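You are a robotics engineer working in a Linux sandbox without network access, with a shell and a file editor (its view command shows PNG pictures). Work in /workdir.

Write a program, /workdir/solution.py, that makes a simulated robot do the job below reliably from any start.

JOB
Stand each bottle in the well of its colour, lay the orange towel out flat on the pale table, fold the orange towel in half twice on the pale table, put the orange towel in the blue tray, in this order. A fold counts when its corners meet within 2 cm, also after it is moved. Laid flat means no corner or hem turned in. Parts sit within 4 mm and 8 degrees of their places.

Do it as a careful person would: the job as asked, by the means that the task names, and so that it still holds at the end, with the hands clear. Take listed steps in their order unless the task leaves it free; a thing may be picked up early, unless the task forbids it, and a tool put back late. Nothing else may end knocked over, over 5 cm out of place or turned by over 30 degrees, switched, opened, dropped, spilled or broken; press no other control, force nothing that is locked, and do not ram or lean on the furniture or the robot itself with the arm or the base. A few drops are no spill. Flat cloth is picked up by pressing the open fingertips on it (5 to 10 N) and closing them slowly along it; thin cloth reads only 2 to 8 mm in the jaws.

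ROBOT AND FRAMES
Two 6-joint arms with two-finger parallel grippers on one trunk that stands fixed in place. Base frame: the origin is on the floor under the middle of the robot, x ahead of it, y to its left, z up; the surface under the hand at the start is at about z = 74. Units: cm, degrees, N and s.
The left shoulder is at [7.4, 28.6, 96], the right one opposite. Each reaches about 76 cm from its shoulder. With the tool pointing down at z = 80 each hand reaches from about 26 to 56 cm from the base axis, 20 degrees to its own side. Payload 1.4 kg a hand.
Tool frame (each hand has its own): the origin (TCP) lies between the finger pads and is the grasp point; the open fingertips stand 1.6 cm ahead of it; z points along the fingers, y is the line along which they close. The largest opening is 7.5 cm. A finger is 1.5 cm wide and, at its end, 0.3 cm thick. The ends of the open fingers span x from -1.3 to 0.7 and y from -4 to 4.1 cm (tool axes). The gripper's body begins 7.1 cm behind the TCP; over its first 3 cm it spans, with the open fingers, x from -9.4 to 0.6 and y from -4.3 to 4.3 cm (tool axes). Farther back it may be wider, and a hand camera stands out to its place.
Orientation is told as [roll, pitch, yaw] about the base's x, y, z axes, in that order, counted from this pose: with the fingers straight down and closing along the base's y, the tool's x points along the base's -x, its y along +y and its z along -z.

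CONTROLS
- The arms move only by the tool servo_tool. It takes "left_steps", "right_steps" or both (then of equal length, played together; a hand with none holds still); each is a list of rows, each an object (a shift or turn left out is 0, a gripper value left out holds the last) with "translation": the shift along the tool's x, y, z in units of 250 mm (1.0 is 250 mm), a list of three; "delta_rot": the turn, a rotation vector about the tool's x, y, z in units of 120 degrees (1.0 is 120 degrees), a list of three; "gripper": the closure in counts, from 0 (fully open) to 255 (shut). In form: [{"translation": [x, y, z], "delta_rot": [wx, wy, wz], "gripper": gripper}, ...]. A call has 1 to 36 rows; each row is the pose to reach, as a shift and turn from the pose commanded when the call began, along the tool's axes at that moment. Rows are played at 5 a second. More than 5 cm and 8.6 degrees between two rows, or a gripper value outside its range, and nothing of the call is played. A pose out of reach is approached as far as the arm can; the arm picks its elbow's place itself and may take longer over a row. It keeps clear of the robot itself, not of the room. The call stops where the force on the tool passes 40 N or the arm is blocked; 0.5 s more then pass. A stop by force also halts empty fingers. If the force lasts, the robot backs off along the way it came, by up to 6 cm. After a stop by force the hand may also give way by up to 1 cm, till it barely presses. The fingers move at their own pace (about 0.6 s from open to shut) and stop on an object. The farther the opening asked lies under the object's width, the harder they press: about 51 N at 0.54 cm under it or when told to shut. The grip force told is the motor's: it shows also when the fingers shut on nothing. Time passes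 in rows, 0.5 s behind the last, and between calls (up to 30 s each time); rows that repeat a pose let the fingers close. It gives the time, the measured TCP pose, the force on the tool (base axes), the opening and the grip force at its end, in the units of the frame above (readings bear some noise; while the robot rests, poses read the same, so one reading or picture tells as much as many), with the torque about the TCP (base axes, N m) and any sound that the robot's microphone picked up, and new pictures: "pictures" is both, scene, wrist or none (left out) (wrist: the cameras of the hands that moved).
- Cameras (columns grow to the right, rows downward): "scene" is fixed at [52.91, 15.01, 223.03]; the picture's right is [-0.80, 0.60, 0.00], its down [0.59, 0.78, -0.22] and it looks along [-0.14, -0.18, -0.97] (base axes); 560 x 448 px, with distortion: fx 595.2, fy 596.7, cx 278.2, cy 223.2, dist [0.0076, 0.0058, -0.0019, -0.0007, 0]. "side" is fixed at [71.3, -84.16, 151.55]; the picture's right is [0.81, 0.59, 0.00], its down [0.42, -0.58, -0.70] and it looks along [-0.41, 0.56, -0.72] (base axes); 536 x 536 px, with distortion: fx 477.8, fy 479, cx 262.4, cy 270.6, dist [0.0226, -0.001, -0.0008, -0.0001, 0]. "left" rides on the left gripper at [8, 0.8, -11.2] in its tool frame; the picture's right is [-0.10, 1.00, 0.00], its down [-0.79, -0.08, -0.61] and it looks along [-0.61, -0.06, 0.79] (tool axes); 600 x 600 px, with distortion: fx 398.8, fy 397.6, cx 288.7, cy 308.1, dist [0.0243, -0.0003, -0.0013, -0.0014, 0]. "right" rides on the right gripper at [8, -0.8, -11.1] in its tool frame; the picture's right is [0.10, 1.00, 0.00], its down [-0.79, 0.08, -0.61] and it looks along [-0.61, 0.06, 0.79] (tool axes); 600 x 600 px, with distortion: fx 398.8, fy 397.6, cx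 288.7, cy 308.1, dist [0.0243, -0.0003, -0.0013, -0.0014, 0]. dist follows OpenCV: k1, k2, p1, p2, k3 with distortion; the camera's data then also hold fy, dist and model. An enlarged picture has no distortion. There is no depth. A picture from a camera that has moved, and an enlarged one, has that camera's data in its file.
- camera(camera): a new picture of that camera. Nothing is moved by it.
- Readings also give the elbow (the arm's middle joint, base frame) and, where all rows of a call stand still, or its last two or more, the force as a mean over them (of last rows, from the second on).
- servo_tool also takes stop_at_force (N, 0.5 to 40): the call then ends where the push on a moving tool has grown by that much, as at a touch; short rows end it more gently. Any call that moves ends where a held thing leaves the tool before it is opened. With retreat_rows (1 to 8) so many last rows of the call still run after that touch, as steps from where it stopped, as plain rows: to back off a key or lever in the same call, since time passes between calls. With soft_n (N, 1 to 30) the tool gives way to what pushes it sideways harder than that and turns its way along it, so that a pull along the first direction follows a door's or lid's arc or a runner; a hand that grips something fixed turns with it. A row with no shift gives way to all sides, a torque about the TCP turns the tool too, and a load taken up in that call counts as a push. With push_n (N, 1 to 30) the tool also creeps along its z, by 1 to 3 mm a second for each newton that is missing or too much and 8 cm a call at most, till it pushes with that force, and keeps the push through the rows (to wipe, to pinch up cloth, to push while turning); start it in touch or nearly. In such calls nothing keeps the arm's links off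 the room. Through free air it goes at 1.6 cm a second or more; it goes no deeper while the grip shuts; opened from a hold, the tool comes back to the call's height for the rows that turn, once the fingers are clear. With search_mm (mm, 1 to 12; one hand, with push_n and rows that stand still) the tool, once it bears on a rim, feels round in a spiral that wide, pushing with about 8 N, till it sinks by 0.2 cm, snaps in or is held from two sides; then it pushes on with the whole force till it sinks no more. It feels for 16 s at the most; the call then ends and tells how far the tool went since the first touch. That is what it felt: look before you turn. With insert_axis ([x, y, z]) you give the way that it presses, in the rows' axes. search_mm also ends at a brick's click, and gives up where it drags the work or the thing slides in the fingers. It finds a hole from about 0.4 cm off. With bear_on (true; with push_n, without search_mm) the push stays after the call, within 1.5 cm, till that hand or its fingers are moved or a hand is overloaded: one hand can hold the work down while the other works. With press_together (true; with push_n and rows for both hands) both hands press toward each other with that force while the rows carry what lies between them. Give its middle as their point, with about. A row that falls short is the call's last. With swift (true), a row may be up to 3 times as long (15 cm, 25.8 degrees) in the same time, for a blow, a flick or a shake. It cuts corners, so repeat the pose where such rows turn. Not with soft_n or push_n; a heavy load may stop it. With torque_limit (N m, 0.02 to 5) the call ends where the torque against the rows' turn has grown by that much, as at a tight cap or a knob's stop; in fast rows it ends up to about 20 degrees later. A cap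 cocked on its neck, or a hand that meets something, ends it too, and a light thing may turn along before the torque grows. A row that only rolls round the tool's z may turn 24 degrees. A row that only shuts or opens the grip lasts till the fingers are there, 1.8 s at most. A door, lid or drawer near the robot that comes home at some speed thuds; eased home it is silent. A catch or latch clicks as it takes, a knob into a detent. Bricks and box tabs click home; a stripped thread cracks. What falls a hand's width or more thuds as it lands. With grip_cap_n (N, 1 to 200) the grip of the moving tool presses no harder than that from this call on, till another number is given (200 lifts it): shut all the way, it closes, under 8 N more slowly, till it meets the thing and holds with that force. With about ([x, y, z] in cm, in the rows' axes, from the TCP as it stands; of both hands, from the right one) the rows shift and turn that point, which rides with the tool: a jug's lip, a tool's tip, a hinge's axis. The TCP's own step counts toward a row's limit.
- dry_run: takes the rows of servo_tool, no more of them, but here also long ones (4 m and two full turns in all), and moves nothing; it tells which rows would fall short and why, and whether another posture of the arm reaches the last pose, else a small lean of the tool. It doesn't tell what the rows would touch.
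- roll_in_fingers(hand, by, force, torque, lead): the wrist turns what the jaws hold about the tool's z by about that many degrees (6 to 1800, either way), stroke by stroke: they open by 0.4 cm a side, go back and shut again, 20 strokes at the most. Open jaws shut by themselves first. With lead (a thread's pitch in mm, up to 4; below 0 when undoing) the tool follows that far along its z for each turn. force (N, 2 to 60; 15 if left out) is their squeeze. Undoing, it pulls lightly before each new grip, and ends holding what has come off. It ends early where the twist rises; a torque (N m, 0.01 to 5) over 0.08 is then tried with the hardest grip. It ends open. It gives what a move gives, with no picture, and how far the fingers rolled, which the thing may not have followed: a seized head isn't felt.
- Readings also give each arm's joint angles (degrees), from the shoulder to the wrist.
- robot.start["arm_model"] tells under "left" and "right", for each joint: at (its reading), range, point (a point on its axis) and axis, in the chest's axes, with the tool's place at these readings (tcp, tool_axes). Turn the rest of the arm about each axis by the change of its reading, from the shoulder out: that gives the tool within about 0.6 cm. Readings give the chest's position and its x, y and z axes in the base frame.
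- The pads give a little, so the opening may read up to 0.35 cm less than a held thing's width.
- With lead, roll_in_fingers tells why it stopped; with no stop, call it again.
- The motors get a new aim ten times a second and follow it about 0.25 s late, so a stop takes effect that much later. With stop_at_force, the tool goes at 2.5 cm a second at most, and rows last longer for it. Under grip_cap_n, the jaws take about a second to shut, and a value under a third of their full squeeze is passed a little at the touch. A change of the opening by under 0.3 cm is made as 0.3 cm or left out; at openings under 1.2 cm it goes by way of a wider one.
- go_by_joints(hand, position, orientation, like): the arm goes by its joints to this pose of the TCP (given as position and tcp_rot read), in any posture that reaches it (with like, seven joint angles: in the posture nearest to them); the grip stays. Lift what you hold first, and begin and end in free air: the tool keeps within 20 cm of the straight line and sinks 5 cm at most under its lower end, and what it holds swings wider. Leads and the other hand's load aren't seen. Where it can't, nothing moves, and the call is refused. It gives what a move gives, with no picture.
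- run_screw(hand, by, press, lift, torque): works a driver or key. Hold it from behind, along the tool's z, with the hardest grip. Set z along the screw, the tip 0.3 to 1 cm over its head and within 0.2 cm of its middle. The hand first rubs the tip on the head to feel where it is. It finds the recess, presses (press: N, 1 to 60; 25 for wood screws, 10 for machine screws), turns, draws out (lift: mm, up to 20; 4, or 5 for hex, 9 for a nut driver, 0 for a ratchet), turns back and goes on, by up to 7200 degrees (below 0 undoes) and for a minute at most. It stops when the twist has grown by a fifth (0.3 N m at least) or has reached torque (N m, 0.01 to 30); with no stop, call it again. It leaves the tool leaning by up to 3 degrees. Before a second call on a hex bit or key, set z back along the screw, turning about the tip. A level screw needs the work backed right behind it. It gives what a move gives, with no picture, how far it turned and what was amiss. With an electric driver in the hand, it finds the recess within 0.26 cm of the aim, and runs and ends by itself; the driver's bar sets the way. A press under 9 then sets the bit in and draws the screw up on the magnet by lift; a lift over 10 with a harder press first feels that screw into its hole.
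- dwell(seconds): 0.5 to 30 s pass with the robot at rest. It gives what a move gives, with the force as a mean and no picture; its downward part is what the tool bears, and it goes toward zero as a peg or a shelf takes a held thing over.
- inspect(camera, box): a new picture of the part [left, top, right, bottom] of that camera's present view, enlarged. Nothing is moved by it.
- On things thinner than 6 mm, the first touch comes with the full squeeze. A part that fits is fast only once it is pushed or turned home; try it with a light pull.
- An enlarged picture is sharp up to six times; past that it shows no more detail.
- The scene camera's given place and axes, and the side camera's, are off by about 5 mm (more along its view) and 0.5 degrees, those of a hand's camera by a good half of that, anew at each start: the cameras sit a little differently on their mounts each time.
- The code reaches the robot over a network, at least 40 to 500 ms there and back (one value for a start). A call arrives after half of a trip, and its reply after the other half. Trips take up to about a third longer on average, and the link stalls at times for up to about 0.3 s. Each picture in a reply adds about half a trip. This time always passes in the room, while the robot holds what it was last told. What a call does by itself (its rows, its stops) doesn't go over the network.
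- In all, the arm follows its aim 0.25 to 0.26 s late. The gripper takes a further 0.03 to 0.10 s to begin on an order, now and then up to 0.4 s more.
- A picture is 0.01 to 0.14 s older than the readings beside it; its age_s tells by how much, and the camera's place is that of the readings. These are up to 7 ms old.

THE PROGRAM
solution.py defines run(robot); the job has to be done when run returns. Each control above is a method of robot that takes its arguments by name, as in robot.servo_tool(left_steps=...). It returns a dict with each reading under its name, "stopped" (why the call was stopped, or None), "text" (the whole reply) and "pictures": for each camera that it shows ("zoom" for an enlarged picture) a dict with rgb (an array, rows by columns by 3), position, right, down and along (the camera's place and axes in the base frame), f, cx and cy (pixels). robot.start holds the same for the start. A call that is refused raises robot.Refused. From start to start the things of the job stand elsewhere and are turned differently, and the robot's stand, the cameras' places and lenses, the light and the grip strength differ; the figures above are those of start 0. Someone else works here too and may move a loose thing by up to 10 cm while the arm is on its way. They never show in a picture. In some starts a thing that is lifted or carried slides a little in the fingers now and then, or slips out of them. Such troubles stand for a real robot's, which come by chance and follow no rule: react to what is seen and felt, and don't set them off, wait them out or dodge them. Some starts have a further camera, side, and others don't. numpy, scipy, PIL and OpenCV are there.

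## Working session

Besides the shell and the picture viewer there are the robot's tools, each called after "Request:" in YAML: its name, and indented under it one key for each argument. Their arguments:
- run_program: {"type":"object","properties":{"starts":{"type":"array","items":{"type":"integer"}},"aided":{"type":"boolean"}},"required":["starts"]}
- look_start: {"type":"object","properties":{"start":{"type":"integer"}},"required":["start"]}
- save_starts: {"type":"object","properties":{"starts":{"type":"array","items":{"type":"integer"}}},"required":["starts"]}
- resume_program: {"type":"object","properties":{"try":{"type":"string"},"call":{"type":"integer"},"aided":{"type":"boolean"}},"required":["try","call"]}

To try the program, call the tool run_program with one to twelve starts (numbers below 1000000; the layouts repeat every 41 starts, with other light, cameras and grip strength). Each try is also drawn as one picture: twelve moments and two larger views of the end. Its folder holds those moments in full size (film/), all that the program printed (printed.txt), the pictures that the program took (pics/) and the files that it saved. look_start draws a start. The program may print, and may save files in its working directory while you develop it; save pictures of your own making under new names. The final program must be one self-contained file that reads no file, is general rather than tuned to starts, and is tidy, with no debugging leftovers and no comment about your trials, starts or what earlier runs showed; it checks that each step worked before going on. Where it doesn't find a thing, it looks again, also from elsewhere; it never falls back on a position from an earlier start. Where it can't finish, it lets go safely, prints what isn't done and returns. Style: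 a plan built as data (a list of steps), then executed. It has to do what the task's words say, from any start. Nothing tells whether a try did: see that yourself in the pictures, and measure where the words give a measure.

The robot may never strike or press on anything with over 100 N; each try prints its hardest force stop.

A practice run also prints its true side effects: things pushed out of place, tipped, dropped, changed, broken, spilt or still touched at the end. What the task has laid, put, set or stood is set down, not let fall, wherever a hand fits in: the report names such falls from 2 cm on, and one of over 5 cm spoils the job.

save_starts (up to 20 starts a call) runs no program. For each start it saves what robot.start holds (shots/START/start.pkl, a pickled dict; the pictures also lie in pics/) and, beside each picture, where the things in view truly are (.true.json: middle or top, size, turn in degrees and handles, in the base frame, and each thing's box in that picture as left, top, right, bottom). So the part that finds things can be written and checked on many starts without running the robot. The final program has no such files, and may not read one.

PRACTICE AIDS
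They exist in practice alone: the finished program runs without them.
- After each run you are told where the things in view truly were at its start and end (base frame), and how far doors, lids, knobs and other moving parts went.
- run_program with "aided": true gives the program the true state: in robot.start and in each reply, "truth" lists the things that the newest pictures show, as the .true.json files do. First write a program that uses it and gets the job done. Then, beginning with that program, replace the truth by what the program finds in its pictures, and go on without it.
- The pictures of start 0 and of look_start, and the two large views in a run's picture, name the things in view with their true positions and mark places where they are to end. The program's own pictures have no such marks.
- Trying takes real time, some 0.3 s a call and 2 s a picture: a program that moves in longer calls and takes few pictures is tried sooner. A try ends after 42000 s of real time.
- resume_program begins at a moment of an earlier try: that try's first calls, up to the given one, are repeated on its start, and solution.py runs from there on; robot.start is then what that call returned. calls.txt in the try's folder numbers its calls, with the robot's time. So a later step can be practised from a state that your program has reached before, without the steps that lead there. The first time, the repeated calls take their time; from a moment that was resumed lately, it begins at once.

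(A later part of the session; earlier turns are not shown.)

Request:
run_program:
  starts: [0,1,3,4,5,6,8,9,10,11]
  aided: true

```text
start 0: the program ran to its end; ended at 218 s after 113 calls; force stops 0; side effects: none; picture: runs/055_start0/film.png
truly, at the start (base frame, cm): white bottle holder middle [39.1, 22.4, 76.3], turned -88.0 degrees; green treatment bottle middle [20.4, 13.5, 75.4], turned 95.0 degrees; blue treatment bottle middle [32.5, 32.6, 78.9], turned 27.0 degrees; yellow treatment bottle middle [28.9, 11.7, 78.9], turned -88.0 degrees; purple treatment bottle middle [28.6, 22.1, 78.9], turned -88.0 degrees; red treatment bottle middle [20.2, 16.4, 75.4], turned -82.0 degrees; orange towel middle [33.4, -22.4, 76.4], its own corners [[42.5, -24.1, 74.3], [39.5, -13.2, 74.3], [32.8, -9.0, 74.3], [20.2, -30.2, 74.5]], 28% lying open; pale table top [50.0, -29.2, 74.0], turned 90.0 degrees; towel tray top [32.7, -45.9, 74.4], turned -67.0 degrees; small project board middle [34.1, 22.2, 74.4], turned -88.0 degrees; blue tray middle [32.7, -45.9, 75.7], turned -67.0 degrees
truly, at the end (base frame, cm): white bottle holder middle [39.1, 22.4, 76.3], turned -88.0 degrees; green treatment bottle middle [20.4, 13.5, 75.4], turned 95.0 degrees; blue treatment bottle middle [32.5, 32.6, 78.9], turned 27.0 degrees; yellow treatment bottle middle [28.9, 11.7, 78.9], turned -88.0 degrees; purple treatment bottle middle [28.6, 22.1, 78.9], turned -88.0 degrees; red treatment bottle middle [20.2, 16.4, 75.4], turned -82.0 degrees; orange towel middle [56.6, -18.9, 75.8], its own corners [[44.9, -23.0, 74.3], [56.0, -25.9, 74.3], [65.6, 0.8, 74.3], [51.5, -13.3, 74.4]], 33% lying open; pale table top [50.0, -29.2, 74.0], turned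 90.0 degrees; towel tray top [32.7, -45.9, 74.4], turned -67.0 degrees; blue tray middle [32.7, -45.9, 75.7], turned -67.0 degrees; small project board middle [34.1, 22.2, 74.4], turned -88.0 degrees
lay the towel out flat: no tip of the towel is in reach of the left hand
[('make room for the towel', True), ('lay the towel out flat', False), ('fold the towel in half', False), ('turn the halved towel', False), ('fold the towel in half again', False), ('put the towel in the tray', False), ('put the tray back', True)] Counter({'lay the towel out flat': 4})

start 1: the program ran to its end; ended at 318 s after 165 calls; force stops 0; side effects: none; picture: runs/055_start1/film.png
truly, at the start (base frame, cm): white bottle holder middle [42.2, 18.8, 76.3], turned 99.0 degrees; green treatment bottle middle [22.5, 14.3, 75.4], turned -95.0 degrees; blue treatment bottle middle [33.1, 31.7, 78.9], turned -95.0 degrees; yellow treatment bottle middle [32.4, 14.5, 78.9], turned 77.0 degrees; purple treatment bottle middle [23.4, 23.0, 75.4], turned -79.0 degrees; red treatment bottle middle [32.7, 26.5, 78.9], turned -95.0 degrees; orange towel middle [45.4, -12.2, 76.6], its own corners [[54.3, -11.2, 74.3], [49.4, -0.2, 74.3], [42.5, 0.2, 75.2], [36.4, -21.6, 74.3]], 23% lying open; pale table top [55.0, -29.2, 74.0], turned 90.0 degrees; towel tray top [41.8, -51.8, 74.4], turned -81.0 degrees; small project board middle [37.7, 20.8, 74.4], turned -95.0 degrees
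truly, at the end (base frame, cm): white bottle holder middle [42.2, 18.8, 76.3], turned 99.0 degrees; green treatment bottle middle [22.5, 14.3, 75.4], turned -95.0 degrees; blue treatment bottle middle [33.1, 31.7, 78.9], turned -95.0 degrees; yellow treatment bottle middle [32.4, 14.5, 78.9], turned 77.0 degrees; purple treatment bottle middle [23.4, 23.0, 75.4], turned -79.0 degrees; red treatment bottle middle [32.7, 26.5, 78.9], turned -95.0 degrees; orange towel middle [48.4, -6.0, 75.7], its own corners [[35.4, -7.5, 74.3], [34.4, -12.7, 74.8], [52.2, -16.3, 74.4], [59.5, -14.1, 74.3]], 31% lying open; pale table top [55.0, -29.2, 74.0], turned 90.0 degrees; towel tray top [41.8, -51.8, 74.4], turned -81.0 degrees; small project board middle [37.7, 20.8, 74.4], turned -95.0 degrees; blue tray middle [41.8, -51.8, 75.7], turned -81.0 degrees
[('make room for the towel', True), ('lay the towel out flat', True), ('fold the towel in half', True), ('turn the halved towel', False), ('fold the towel in half again', False), ('put the towel in the tray', False), ('put the tray back', True)] Counter({'lay the towel out flat': 4, 'fold the towel in half': 1, 'turn the halved towel': 1})

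start 3: the program ran to its end; ended at 305 s after 165 calls; force stops 0; side effects: none; picture: runs/055_start3/film.png
truly, at the start (base frame, cm): white bottle holder middle [40.6, 24.0, 76.3], turned -78.0 degrees; green treatment bottle middle [36.4, 7.2, 78.9], turned 128.0 degrees; blue treatment bottle middle [28.3, 33.6, 75.4], turned -8.0 degrees; yellow treatment bottle middle [28.9, 14.8, 78.9], turned 100.0 degrees; purple treatment bottle middle [42.7, 7.7, 78.9], turned 132.0 degrees; red treatment bottle middle [30.5, 21.4, 78.9], turned -98.0 degrees; orange towel middle [38.9, -24.3, 76.2], its own corners [[48.3, -25.7, 74.3], [42.6, -15.4, 74.3], [36.8, -11.0, 74.3], [25.9, -32.5, 74.5]], 29% lying open; pale table top [55.0, -34.3, 74.0], turned 90.0 degrees; towel tray top [47.6, -54.4, 74.4], turned -116.0 degrees; small project board middle [35.2, 15.5, 74.4], turned -98.0 degrees; blue tray middle [47.6, -54.4, 75.7], turned -116.0 degrees
truly, at the end (base frame, cm): white bottle holder middle [40.6, 24.0, 76.3], turned -78.0 degrees; green treatment bottle middle [36.4, 7.2, 78.9], turned 128.0 degrees; blue treatment bottle middle [28.3, 33.6, 75.4], turned -8.0 degrees; yellow treatment bottle middle [28.9, 14.8, 78.9], turned 100.0 degrees; purple treatment bottle middle [42.7, 7.7, 78.9], turned 132.0 degrees; red treatment bottle middle [30.5, 21.4, 78.9], turned -98.0 degrees; orange towel middle [54.0, -11.0, 75.4], its own corners [[44.3, -3.8, 74.3], [37.3, -21.0, 75.5], [72.0, -12.9, 75.2], [75.7, -12.8, 75.1]], 38% lying open; pale table top [55.0, -34.3, 74.0], turned 90.0 degrees; towel tray top [47.6, -54.4, 74.4], turned -116.0 degrees; small project board middle [35.2, 15.5, 74.4], turned -98.0 degrees
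[('make room for the towel', True), ('lay the towel out flat', True), ('fold the towel in half', True), ('turn the halved towel', False), ('fold the towel in half again', False), ('put the towel in the tray', False), ('put the tray back', True)] Counter({'lay the towel out flat': 4, 'fold the towel in half': 1, 'turn the halved towel': 1})

start 4: the program ran to its end; ended at 356 s after 203 calls; force stops 0; side effects: none; picture: runs/055_start4/film.png
truly, at the start (base frame, cm): white bottle holder middle [44.4, 22.1, 76.3], turned -88.0 degrees; green treatment bottle middle [30.7, 33.8, 78.9], turned -176.0 degrees; blue treatment bottle middle [37.3, 33.7, 78.9], turned 178.0 degrees; yellow treatment bottle middle [25.8, 12.1, 75.4], turned -90.0 degrees; purple treatment bottle middle [25.0, 21.0, 75.4], turned -89.0 degrees; red treatment bottle middle [38.7, 18.8, 78.9], turned 2.0 degrees; orange towel middle [48.8, -18.5, 76.2], its own corners [[57.8, -18.0, 74.3], [49.9, -8.6, 74.3], [44.1, -5.4, 75.5], [37.6, -28.9, 74.5]], 30% lying open; pale table top [55.0, -29.2, 74.0], turned 90.0 degrees; towel tray top [39.5, -53.4, 74.4], turned -112.0 degrees; small project board middle [39.4, 22.0, 74.4], turned -88.0 degrees
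truly, at the end (base frame, cm): white bottle holder middle [44.4, 22.1, 76.3], turned -88.0 degrees; green treatment bottle middle [30.7, 33.8, 78.9], turned -176.0 degrees; blue treatment bottle middle [37.3, 33.7, 78.9], turned 178.0 degrees; yellow treatment bottle middle [25.8, 12.1, 75.4], turned -90.0 degrees; purple treatment bottle middle [25.0, 21.0, 75.4], turned -89.0 degrees; red treatment bottle middle [38.7, 18.8, 78.9], turned 2.0 degrees; orange towel middle [39.5, -52.7, 75.6], its own corners [[50.8, -48.4, 76.8], [51.5, -50.0, 74.7], [51.7, -48.6, 75.4], [50.9, -46.8, 76.1]], 26% lying open; pale table top [55.0, -29.2, 74.0], turned 90.0 degrees; towel tray top [39.5, -53.4, 74.4], turned -112.0 degrees; blue tray middle [39.5, -53.4, 75.7], turned -112.0 degrees; small project board middle [39.4, 22.0, 74.4], turned -88.0 degrees
[('make room for the towel', True), ('lay the towel out flat', True), ('fold the towel in half', True), ('turn the halved towel', True), ('fold the towel in half again', True), ('put the towel in the tray', True), ('put the tray back', True)] Counter({'lay the towel out flat': 4, 'fold the towel in half': 1, 'turn the halved towel': 1, 'fold the towel in half again': 1, 'put the towel in the tray': 1})

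start 5: the program ran to its end; ended at 332 s after 172 calls; force stops 0; side effects: none; picture: runs/055_start5/film.png
truly, at the start (base frame, cm): white bottle holder middle [46.7, 17.2, 76.3], turned 84.0 degrees; green treatment bottle middle [37.3, 15.7, 78.9], turned -4.0 degrees; blue treatment bottle middle [29.0, 34.2, 78.9], turned 99.0 degrees; yellow treatment bottle middle [23.8, 18.9, 75.4], turned 87.0 degrees; purple treatment bottle middle [32.3, 5.8, 75.4], turned 1.0 degrees; red treatment bottle middle [22.9, 27.0, 75.4], turned -88.0 degrees; orange towel middle [43.9, -14.3, 76.3], its own corners [[53.4, -16.0, 74.3], [47.9, -5.4, 74.3], [41.7, -1.5, 74.3], [32.6, -25.2, 74.4]], 29% lying open; pale table top [55.0, -29.2, 74.0], turned 90.0 degrees; towel tray top [40.7, -42.1, 74.4], turned -84.0 degrees; small project board middle [38.2, 22.9, 74.4], turned -89.0 degrees; blue tray middle [40.7, -42.1, 75.7], turned -84.0 degrees
truly, at the end (base frame, cm): white bottle holder middle [46.7, 17.2, 76.3], turned 84.0 degrees; green treatment bottle middle [37.3, 15.7, 78.9], turned -4.0 degrees; blue treatment bottle middle [29.0, 34.2, 78.9], turned 99.0 degrees; yellow treatment bottle middle [23.8, 18.9, 75.4], turned 87.0 degrees; purple treatment bottle middle [32.3, 5.8, 75.4], turned 1.0 degrees; red treatment bottle middle [22.9, 27.0, 75.4], turned -88.0 degrees; orange towel middle [41.4, -42.5, 75.6], its own corners [[53.0, -34.8, 75.5], [51.6, -35.3, 75.3], [52.1, -37.1, 74.7], [51.1, -35.6, 76.6]], 27% lying open; pale table top [55.0, -29.2, 74.0], turned 90.0 degrees; towel tray top [40.7, -42.6, 74.4], turned -84.0 degrees; small project board middle [38.2, 22.9, 74.4], turned -89.0 degrees; blue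 tray middle [40.7, -42.6, 75.7], turned -84.0 degrees
[('make room for the towel', True), ('lay the towel out flat', True), ('fold the towel in half', True), ('turn the halved towel', True), ('fold the towel in half again', True), ('put the towel in the tray', True), ('put the tray back', True)] Counter({'lay the towel out flat': 2, 'make room for the towel': 1, 'fold the towel in half': 1, 'turn the halved towel': 1, 'fold the towel in half again': 1, 'put the towel in the tray': 1, 'put the tray back': 1})

start 6: the program ran to its end; ended at 232 s after 139 calls; force stops 0; side effects: none; picture: runs/055_start6/film.png
truly, at the start (base frame, cm): white bottle holder middle [46.3, 24.2, 76.3], turned 96.0 degrees; green treatment bottle middle [36.6, 36.8, 78.9], turned 87.0 degrees; blue treatment bottle middle [36.1, 49.4, 75.5], turned 172.0 degrees; yellow treatment bottle middle [35.8, 21.3, 78.9], turned -87.0 degrees; purple treatment bottle middle [44.2, 42.6, 78.9], turned 178.0 degrees; red treatment bottle middle [37.2, 43.8, 78.9], turned -112.0 degrees; orange towel middle [46.3, -8.6, 76.3], its own corners [[55.5, -7.9, 74.3], [47.2, 1.2, 74.3], [38.4, 1.6, 78.1], [38.9, -21.4, 74.4]], 27% lying open; pale table top [55.0, -19.2, 74.0], turned 90.0 degrees; towel tray top [45.7, -39.9, 74.4], turned -110.0 degrees; small project board middle [40.7, 32.0, 74.4], turned -87.0 degrees; blue tray middle [45.7, -39.9, 75.7], turned -110.0 degrees
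truly, at the end (base frame, cm): white bottle holder middle [46.3, 24.2, 76.3], turned 96.0 degrees; green treatment bottle middle [36.6, 36.8, 78.9], turned 87.0 degrees; blue treatment bottle middle [36.1, 49.4, 75.5], turned 172.0 degrees; yellow treatment bottle middle [35.8, 21.3, 78.9], turned -87.0 degrees; purple treatment bottle middle [44.2, 42.6, 78.9], turned 178.0 degrees; red treatment bottle middle [37.2, 43.8, 78.9], turned -112.0 degrees; orange towel middle [52.4, -8.3, 74.4], its own corners [[30.8, -19.8, 74.3], [35.3, 9.2, 74.5], [58.2, 4.8, 75.3], [53.8, -23.1, 74.9]], 77% lying open; pale table top [55.0, -19.2, 74.0], turned 90.0 degrees; towel tray top [45.7, -39.9, 74.4], turned -110.0 degrees; blue tray middle [45.7, -39.9, 75.7], turned -110.0 degrees; small project board middle [40.7, 32.0, 74.4], turned -87.0 degrees; folded teal t-shirt middle [37.9, -81.9, 76.9], turned -89.0 degrees; folded teal t-shirt middle [39.6, -81.4, 74.9], turned -91.0 degrees
make room for the towel: there is no bare table beside the tray
make room for the towel: there is no bare table beside the tray
[('make room for the towel', False), ('lay the towel out flat', False), ('fold the towel in half', False), ('turn the halved towel', False), ('fold the towel in half again', False), ('put the towel in the tray', False), ('put the tray back', True)] Counter({'lay the towel out flat': 4, 'make room for the towel': 2})

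start 8: the program ran to its end; ended at 271 s after 161 calls; force stops 0; side effects: none; picture: runs/055_start8/film.png
truly, at the start (base frame, cm): white bottle holder middle [43.4, 14.4, 76.3], turned -99.0 degrees; green treatment bottle middle [36.2, 22.9, 78.9], turned 105.0 degrees; blue treatment bottle middle [37.6, 31.4, 78.9], turned -88.0 degrees; yellow treatment bottle middle [29.0, 16.8, 78.9], turned -7.0 degrees; purple treatment bottle middle [23.5, 23.7, 75.4], turned 92.0 degrees; red treatment bottle middle [35.4, 15.6, 78.9], turned -86.0 degrees; orange towel middle [44.4, -10.0, 76.3], its own corners [[53.4, -10.1, 74.3], [48.8, 0.3, 74.3], [39.0, 0.8, 79.1], [34.8, -20.7, 74.4]], 28% lying open; pale table top [55.0, -29.2, 74.0], turned 90.0 degrees; towel tray top [39.1, -41.8, 74.4], turned -73.0 degrees; small project board middle [37.0, 21.6, 74.4], turned -96.0 degrees; blue tray middle [39.1, -41.8, 75.7], turned -73.0 degrees
truly, at the end (base frame, cm): white bottle holder middle [43.4, 14.4, 76.3], turned -99.0 degrees; green treatment bottle middle [36.2, 22.9, 78.9], turned 105.0 degrees; blue treatment bottle middle [37.6, 31.4, 78.9], turned -88.0 degrees; yellow treatment bottle middle [29.0, 16.8, 78.9], turned -7.0 degrees; purple treatment bottle middle [23.5, 23.7, 75.4], turned 92.0 degrees; red treatment bottle middle [35.4, 15.6, 78.9], turned -86.0 degrees; orange towel middle [46.3, -14.1, 75.2], its own corners [[59.2, -11.0, 74.3], [59.8, -6.3, 74.9], [35.5, -4.0, 74.3], [24.1, -15.6, 74.5]], 44% lying open; pale table top [55.0, -29.2, 74.0], turned 90.0 degrees; towel tray top [39.2, -41.7, 74.4], turned -74.0 degrees; blue tray middle [39.2, -41.7, 75.7], turned -74.0 degrees; small project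 board middle [37.0, 21.6, 74.4], turned -96.0 degrees
make room for the towel: there is no bare table beside the tray
[('make room for the towel', False), ('lay the towel out flat', False), ('fold the towel in half', False), ('turn the halved towel', False), ('fold the towel in half again', False), ('put the towel in the tray', False), ('put the tray back', True)] Counter({'lay the towel out flat': 4, 'make room for the towel': 2, 'put the tray back': 1})

start 9: the program ran to its end; ended at 222 s after 111 calls; force stops 0; side effects: none; picture: runs/055_start9/film.png
truly, at the start (base frame, cm): white bottle holder middle [39.9, 16.7, 76.3], turned -88.0 degrees; green treatment bottle middle [29.6, 11.1, 78.9], turned -88.0 degrees; blue treatment bottle middle [25.7, 20.1, 78.9], turned -21.0 degrees; yellow treatment bottle middle [30.8, 3.9, 78.9], turned 156.0 degrees; purple treatment bottle middle [31.0, 19.9, 78.9], turned 99.0 degrees; red treatment bottle middle [20.6, 8.6, 75.4], turned 91.0 degrees; orange towel middle [32.2, -23.2, 76.2], its own corners [[41.1, -23.7, 74.3], [34.7, -13.2, 74.3], [26.4, -10.9, 77.2], [22.1, -33.0, 74.3]], 29% lying open; pale table top [50.0, -34.3, 74.0], turned 90.0 degrees; towel tray top [37.1, -58.0, 74.4], turned -65.0 degrees; small project board middle [34.9, 16.5, 74.4], turned -88.0 degrees; blue tray middle [37.1, -58.0, 75.7], turned -65.0 degrees
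truly, at the end (base frame, cm): white bottle holder middle [39.9, 16.7, 76.3], turned -88.0 degrees; green treatment bottle middle [29.6, 11.1, 78.9], turned -88.0 degrees; blue treatment bottle middle [25.7, 20.1, 78.9], turned -21.0 degrees; yellow treatment bottle middle [30.8, 3.9, 78.9], turned 156.0 degrees; purple treatment bottle middle [31.0, 19.9, 78.9], turned 99.0 degrees; red treatment bottle middle [20.6, 8.6, 75.4], turned 91.0 degrees; orange towel middle [57.7, -24.4, 75.6], its own corners [[44.0, -38.0, 74.3], [64.1, -31.7, 74.3], [59.7, -8.9, 79.8], [59.1, -19.3, 74.3]], 42% lying open; pale table top [50.0, -34.3, 74.0], turned 90.0 degrees; towel tray top [37.1, -58.0, 74.4], turned -65.0 degrees; blue tray middle [37.1, -58.0, 75.7], turned -65.0 degrees; small project board middle [34.9, 16.5, 74.4], turned -88.0 degrees
lay the towel out flat: no tip of the towel is in reach of the left hand
[('make room for the towel', True), ('lay the towel out flat', False), ('fold the towel in half', False), ('turn the halved towel', False), ('fold the towel in half again', False), ('put the towel in the tray', False), ('put the tray back', True)] Counter({'lay the towel out flat': 4})

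start 10: the program ran to its end; ended at 260 s after 151 calls; force stops 0; side effects: none; picture: runs/055_start10/film.png
truly, at the start (base frame, cm): white bottle holder middle [45.3, 24.2, 76.3], turned -90.0 degrees; green treatment bottle middle [37.9, 16.4, 78.9], turned -61.0 degrees; blue treatment bottle middle [33.8, 26.9, 78.9], turned -10.0 degrees; yellow treatment bottle middle [26.3, 10.6, 75.5], turned 97.0 degrees; purple treatment bottle middle [26.3, 31.7, 75.4], turned -89.0 degrees; red treatment bottle middle [39.5, 25.5, 78.9], turned -164.0 degrees; orange towel middle [37.0, -18.4, 76.3], its own corners [[46.6, -17.7, 74.3], [39.5, -7.4, 74.3], [29.9, -6.1, 77.4], [27.7, -29.0, 74.5]], 30% lying open; pale table top [55.0, -29.2, 74.0], turned 90.0 degrees; towel tray top [43.9, -53.8, 74.4], turned -79.0 degrees; small project board middle [40.3, 24.2, 74.4], turned -90.0 degrees; blue tray middle [43.9, -53.8, 75.7], turned -79.0 degrees
truly, at the end (base frame, cm): white bottle holder middle [45.3, 24.2, 76.3], turned -90.0 degrees; green treatment bottle middle [37.9, 16.4, 78.9], turned -61.0 degrees; blue treatment bottle middle [33.8, 26.9, 78.9], turned -10.0 degrees; yellow treatment bottle middle [26.3, 10.6, 75.5], turned 97.0 degrees; purple treatment bottle middle [26.3, 31.7, 75.4], turned -89.0 degrees; red treatment bottle middle [39.5, 25.5, 78.9], turned -164.0 degrees; orange towel middle [45.4, -52.6, 75.6], its own corners [[57.1, -45.8, 75.6], [55.5, -45.7, 75.0], [56.9, -47.7, 74.7], [56.5, -47.4, 77.9]], 27% lying open; pale table top [55.0, -29.2, 74.0], turned 90.0 degrees; towel tray top [43.9, -53.8, 74.4], turned -79.0 degrees; blue tray middle [43.9, -53.8, 75.7], turned -79.0 degrees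; folded teal t-shirt middle [37.9, -91.9, 76.9], turned -89.0 degrees; folded teal t-shirt middle [39.6, -91.4, 74.9], turned -91.0 degrees; small project board middle [40.3, 24.2, 74.4], turned -90.0 degrees
[('make room for the towel', True), ('lay the towel out flat', True), ('fold the towel in half', True), ('turn the halved towel', True), ('fold the towel in half again', True), ('put the towel in the tray', True), ('put the tray back', True)] Counter({'lay the towel out flat': 2, 'fold the towel in half': 1, 'turn the halved towel': 1, 'fold the towel in half again': 1, 'put the towel in the tray': 1})

start 11: the program ran to its end; ended at 219 s after 126 calls; force stops 0; side effects: none; picture: runs/055_start11/film.png
truly, at the start (base frame, cm): white bottle holder middle [42.6, 19.4, 76.3], turned -87.0 degrees; green treatment bottle middle [28.9, 15.6, 78.9], turned -141.0 degrees; blue treatment bottle middle [31.6, 30.8, 78.9], turned 25.0 degrees; yellow treatment bottle middle [32.7, 8.4, 78.9], turned -87.0 degrees; purple treatment bottle middle [36.7, 17.8, 78.9], turned 15.0 degrees; red treatment bottle middle [30.2, 23.9, 78.9], turned 21.0 degrees; orange towel middle [38.7, -17.5, 76.5], its own corners [[47.2, -16.7, 74.3], [39.1, -7.1, 74.3], [38.0, -8.1, 76.3], [30.3, -28.1, 74.3]], 23% lying open; pale table top [55.0, -29.2, 74.0], turned 90.0 degrees; towel tray top [48.2, -51.1, 74.4], turned -78.0 degrees; small project board middle [37.6, 19.1, 74.4], turned -87.0 degrees
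truly, at the end (base frame, cm): white bottle holder middle [42.6, 19.4, 76.3], turned -87.0 degrees; green treatment bottle middle [28.9, 15.6, 78.9], turned -141.0 degrees; blue treatment bottle middle [31.6, 30.8, 78.9], turned 25.0 degrees; yellow treatment bottle middle [32.7, 8.4, 78.9], turned -87.0 degrees; purple treatment bottle middle [36.7, 17.8, 78.9], turned 15.0 degrees; red treatment bottle middle [30.2, 23.9, 78.9], turned 21.0 degrees; orange towel middle [49.0, -12.1, 75.4], its own corners [[26.8, -10.5, 74.3], [42.5, -19.8, 74.3], [65.9, -17.9, 74.3], [57.9, -11.5, 74.3]], 41% lying open; pale table top [55.0, -29.2, 74.0], turned 90.0 degrees; towel tray top [48.2, -51.1, 74.4], turned -78.0 degrees; small project board middle [37.6, 19.1, 74.4], turned -87.0 degrees
[('make room for the towel', True), ('lay the towel out flat', False), ('fold the towel in half', False), ('turn the halved towel', False), ('fold the towel in half again', False), ('put the towel in the tray', False), ('put the tray back', True)] Counter({'lay the towel out flat': 4})
```

```bash
cd /workdir && ls && wc -l src/*.py
```

```text
dev
pics
runs
shots
solution.py
src
src_bak050
start0
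viz
    63 src/dbg.py
    22 src/e1.py
    22 src/e2.py
    26 src/e3.py
    74 src/lib0.py
   105 src/old_p6.py
   513 src/p1_base.py
   184 src/p2_reach.py
   149 src/p3_calibrate.py
   289 src/p4_see.py
   323 src/p5_bottles.py
   102 src/p6_towel_see.py
   170 src/p7_cloth.py
   472 src/p8_towel.py
    75 src/p9_job.py
    13 src/res.py
    57 src/t1.py
    14 src/t10.py
    11 src/t11.py
    23 src/t12.py
    29 src/t13.py
     5 src/t14.py
     9 src/t15.py
    19 src/t16.py
     7 src/t17.py
     5 src/t18.py
     5 src/t19.py
    27 src/t2.py
    30 src/t20.py
    26 src/t21.py
    42 src/t22.py
    40 src/t23.py
    38 src/t24.py
    21 src/t25.py
    19 src/t26.py
    19 src/t27.py
    22 src/t28.py
    40 src/t3.py
    42 src/t4.py
    40 src/t5.py
    35 src/t6.py
    37 src/t7.py
    19 src/t8.py
    15 src/t9.py
     6 src/tb.py
    29 src/tcommon.py
    30 src/tfold.py
     6 src/tt.py
  3369 total
```

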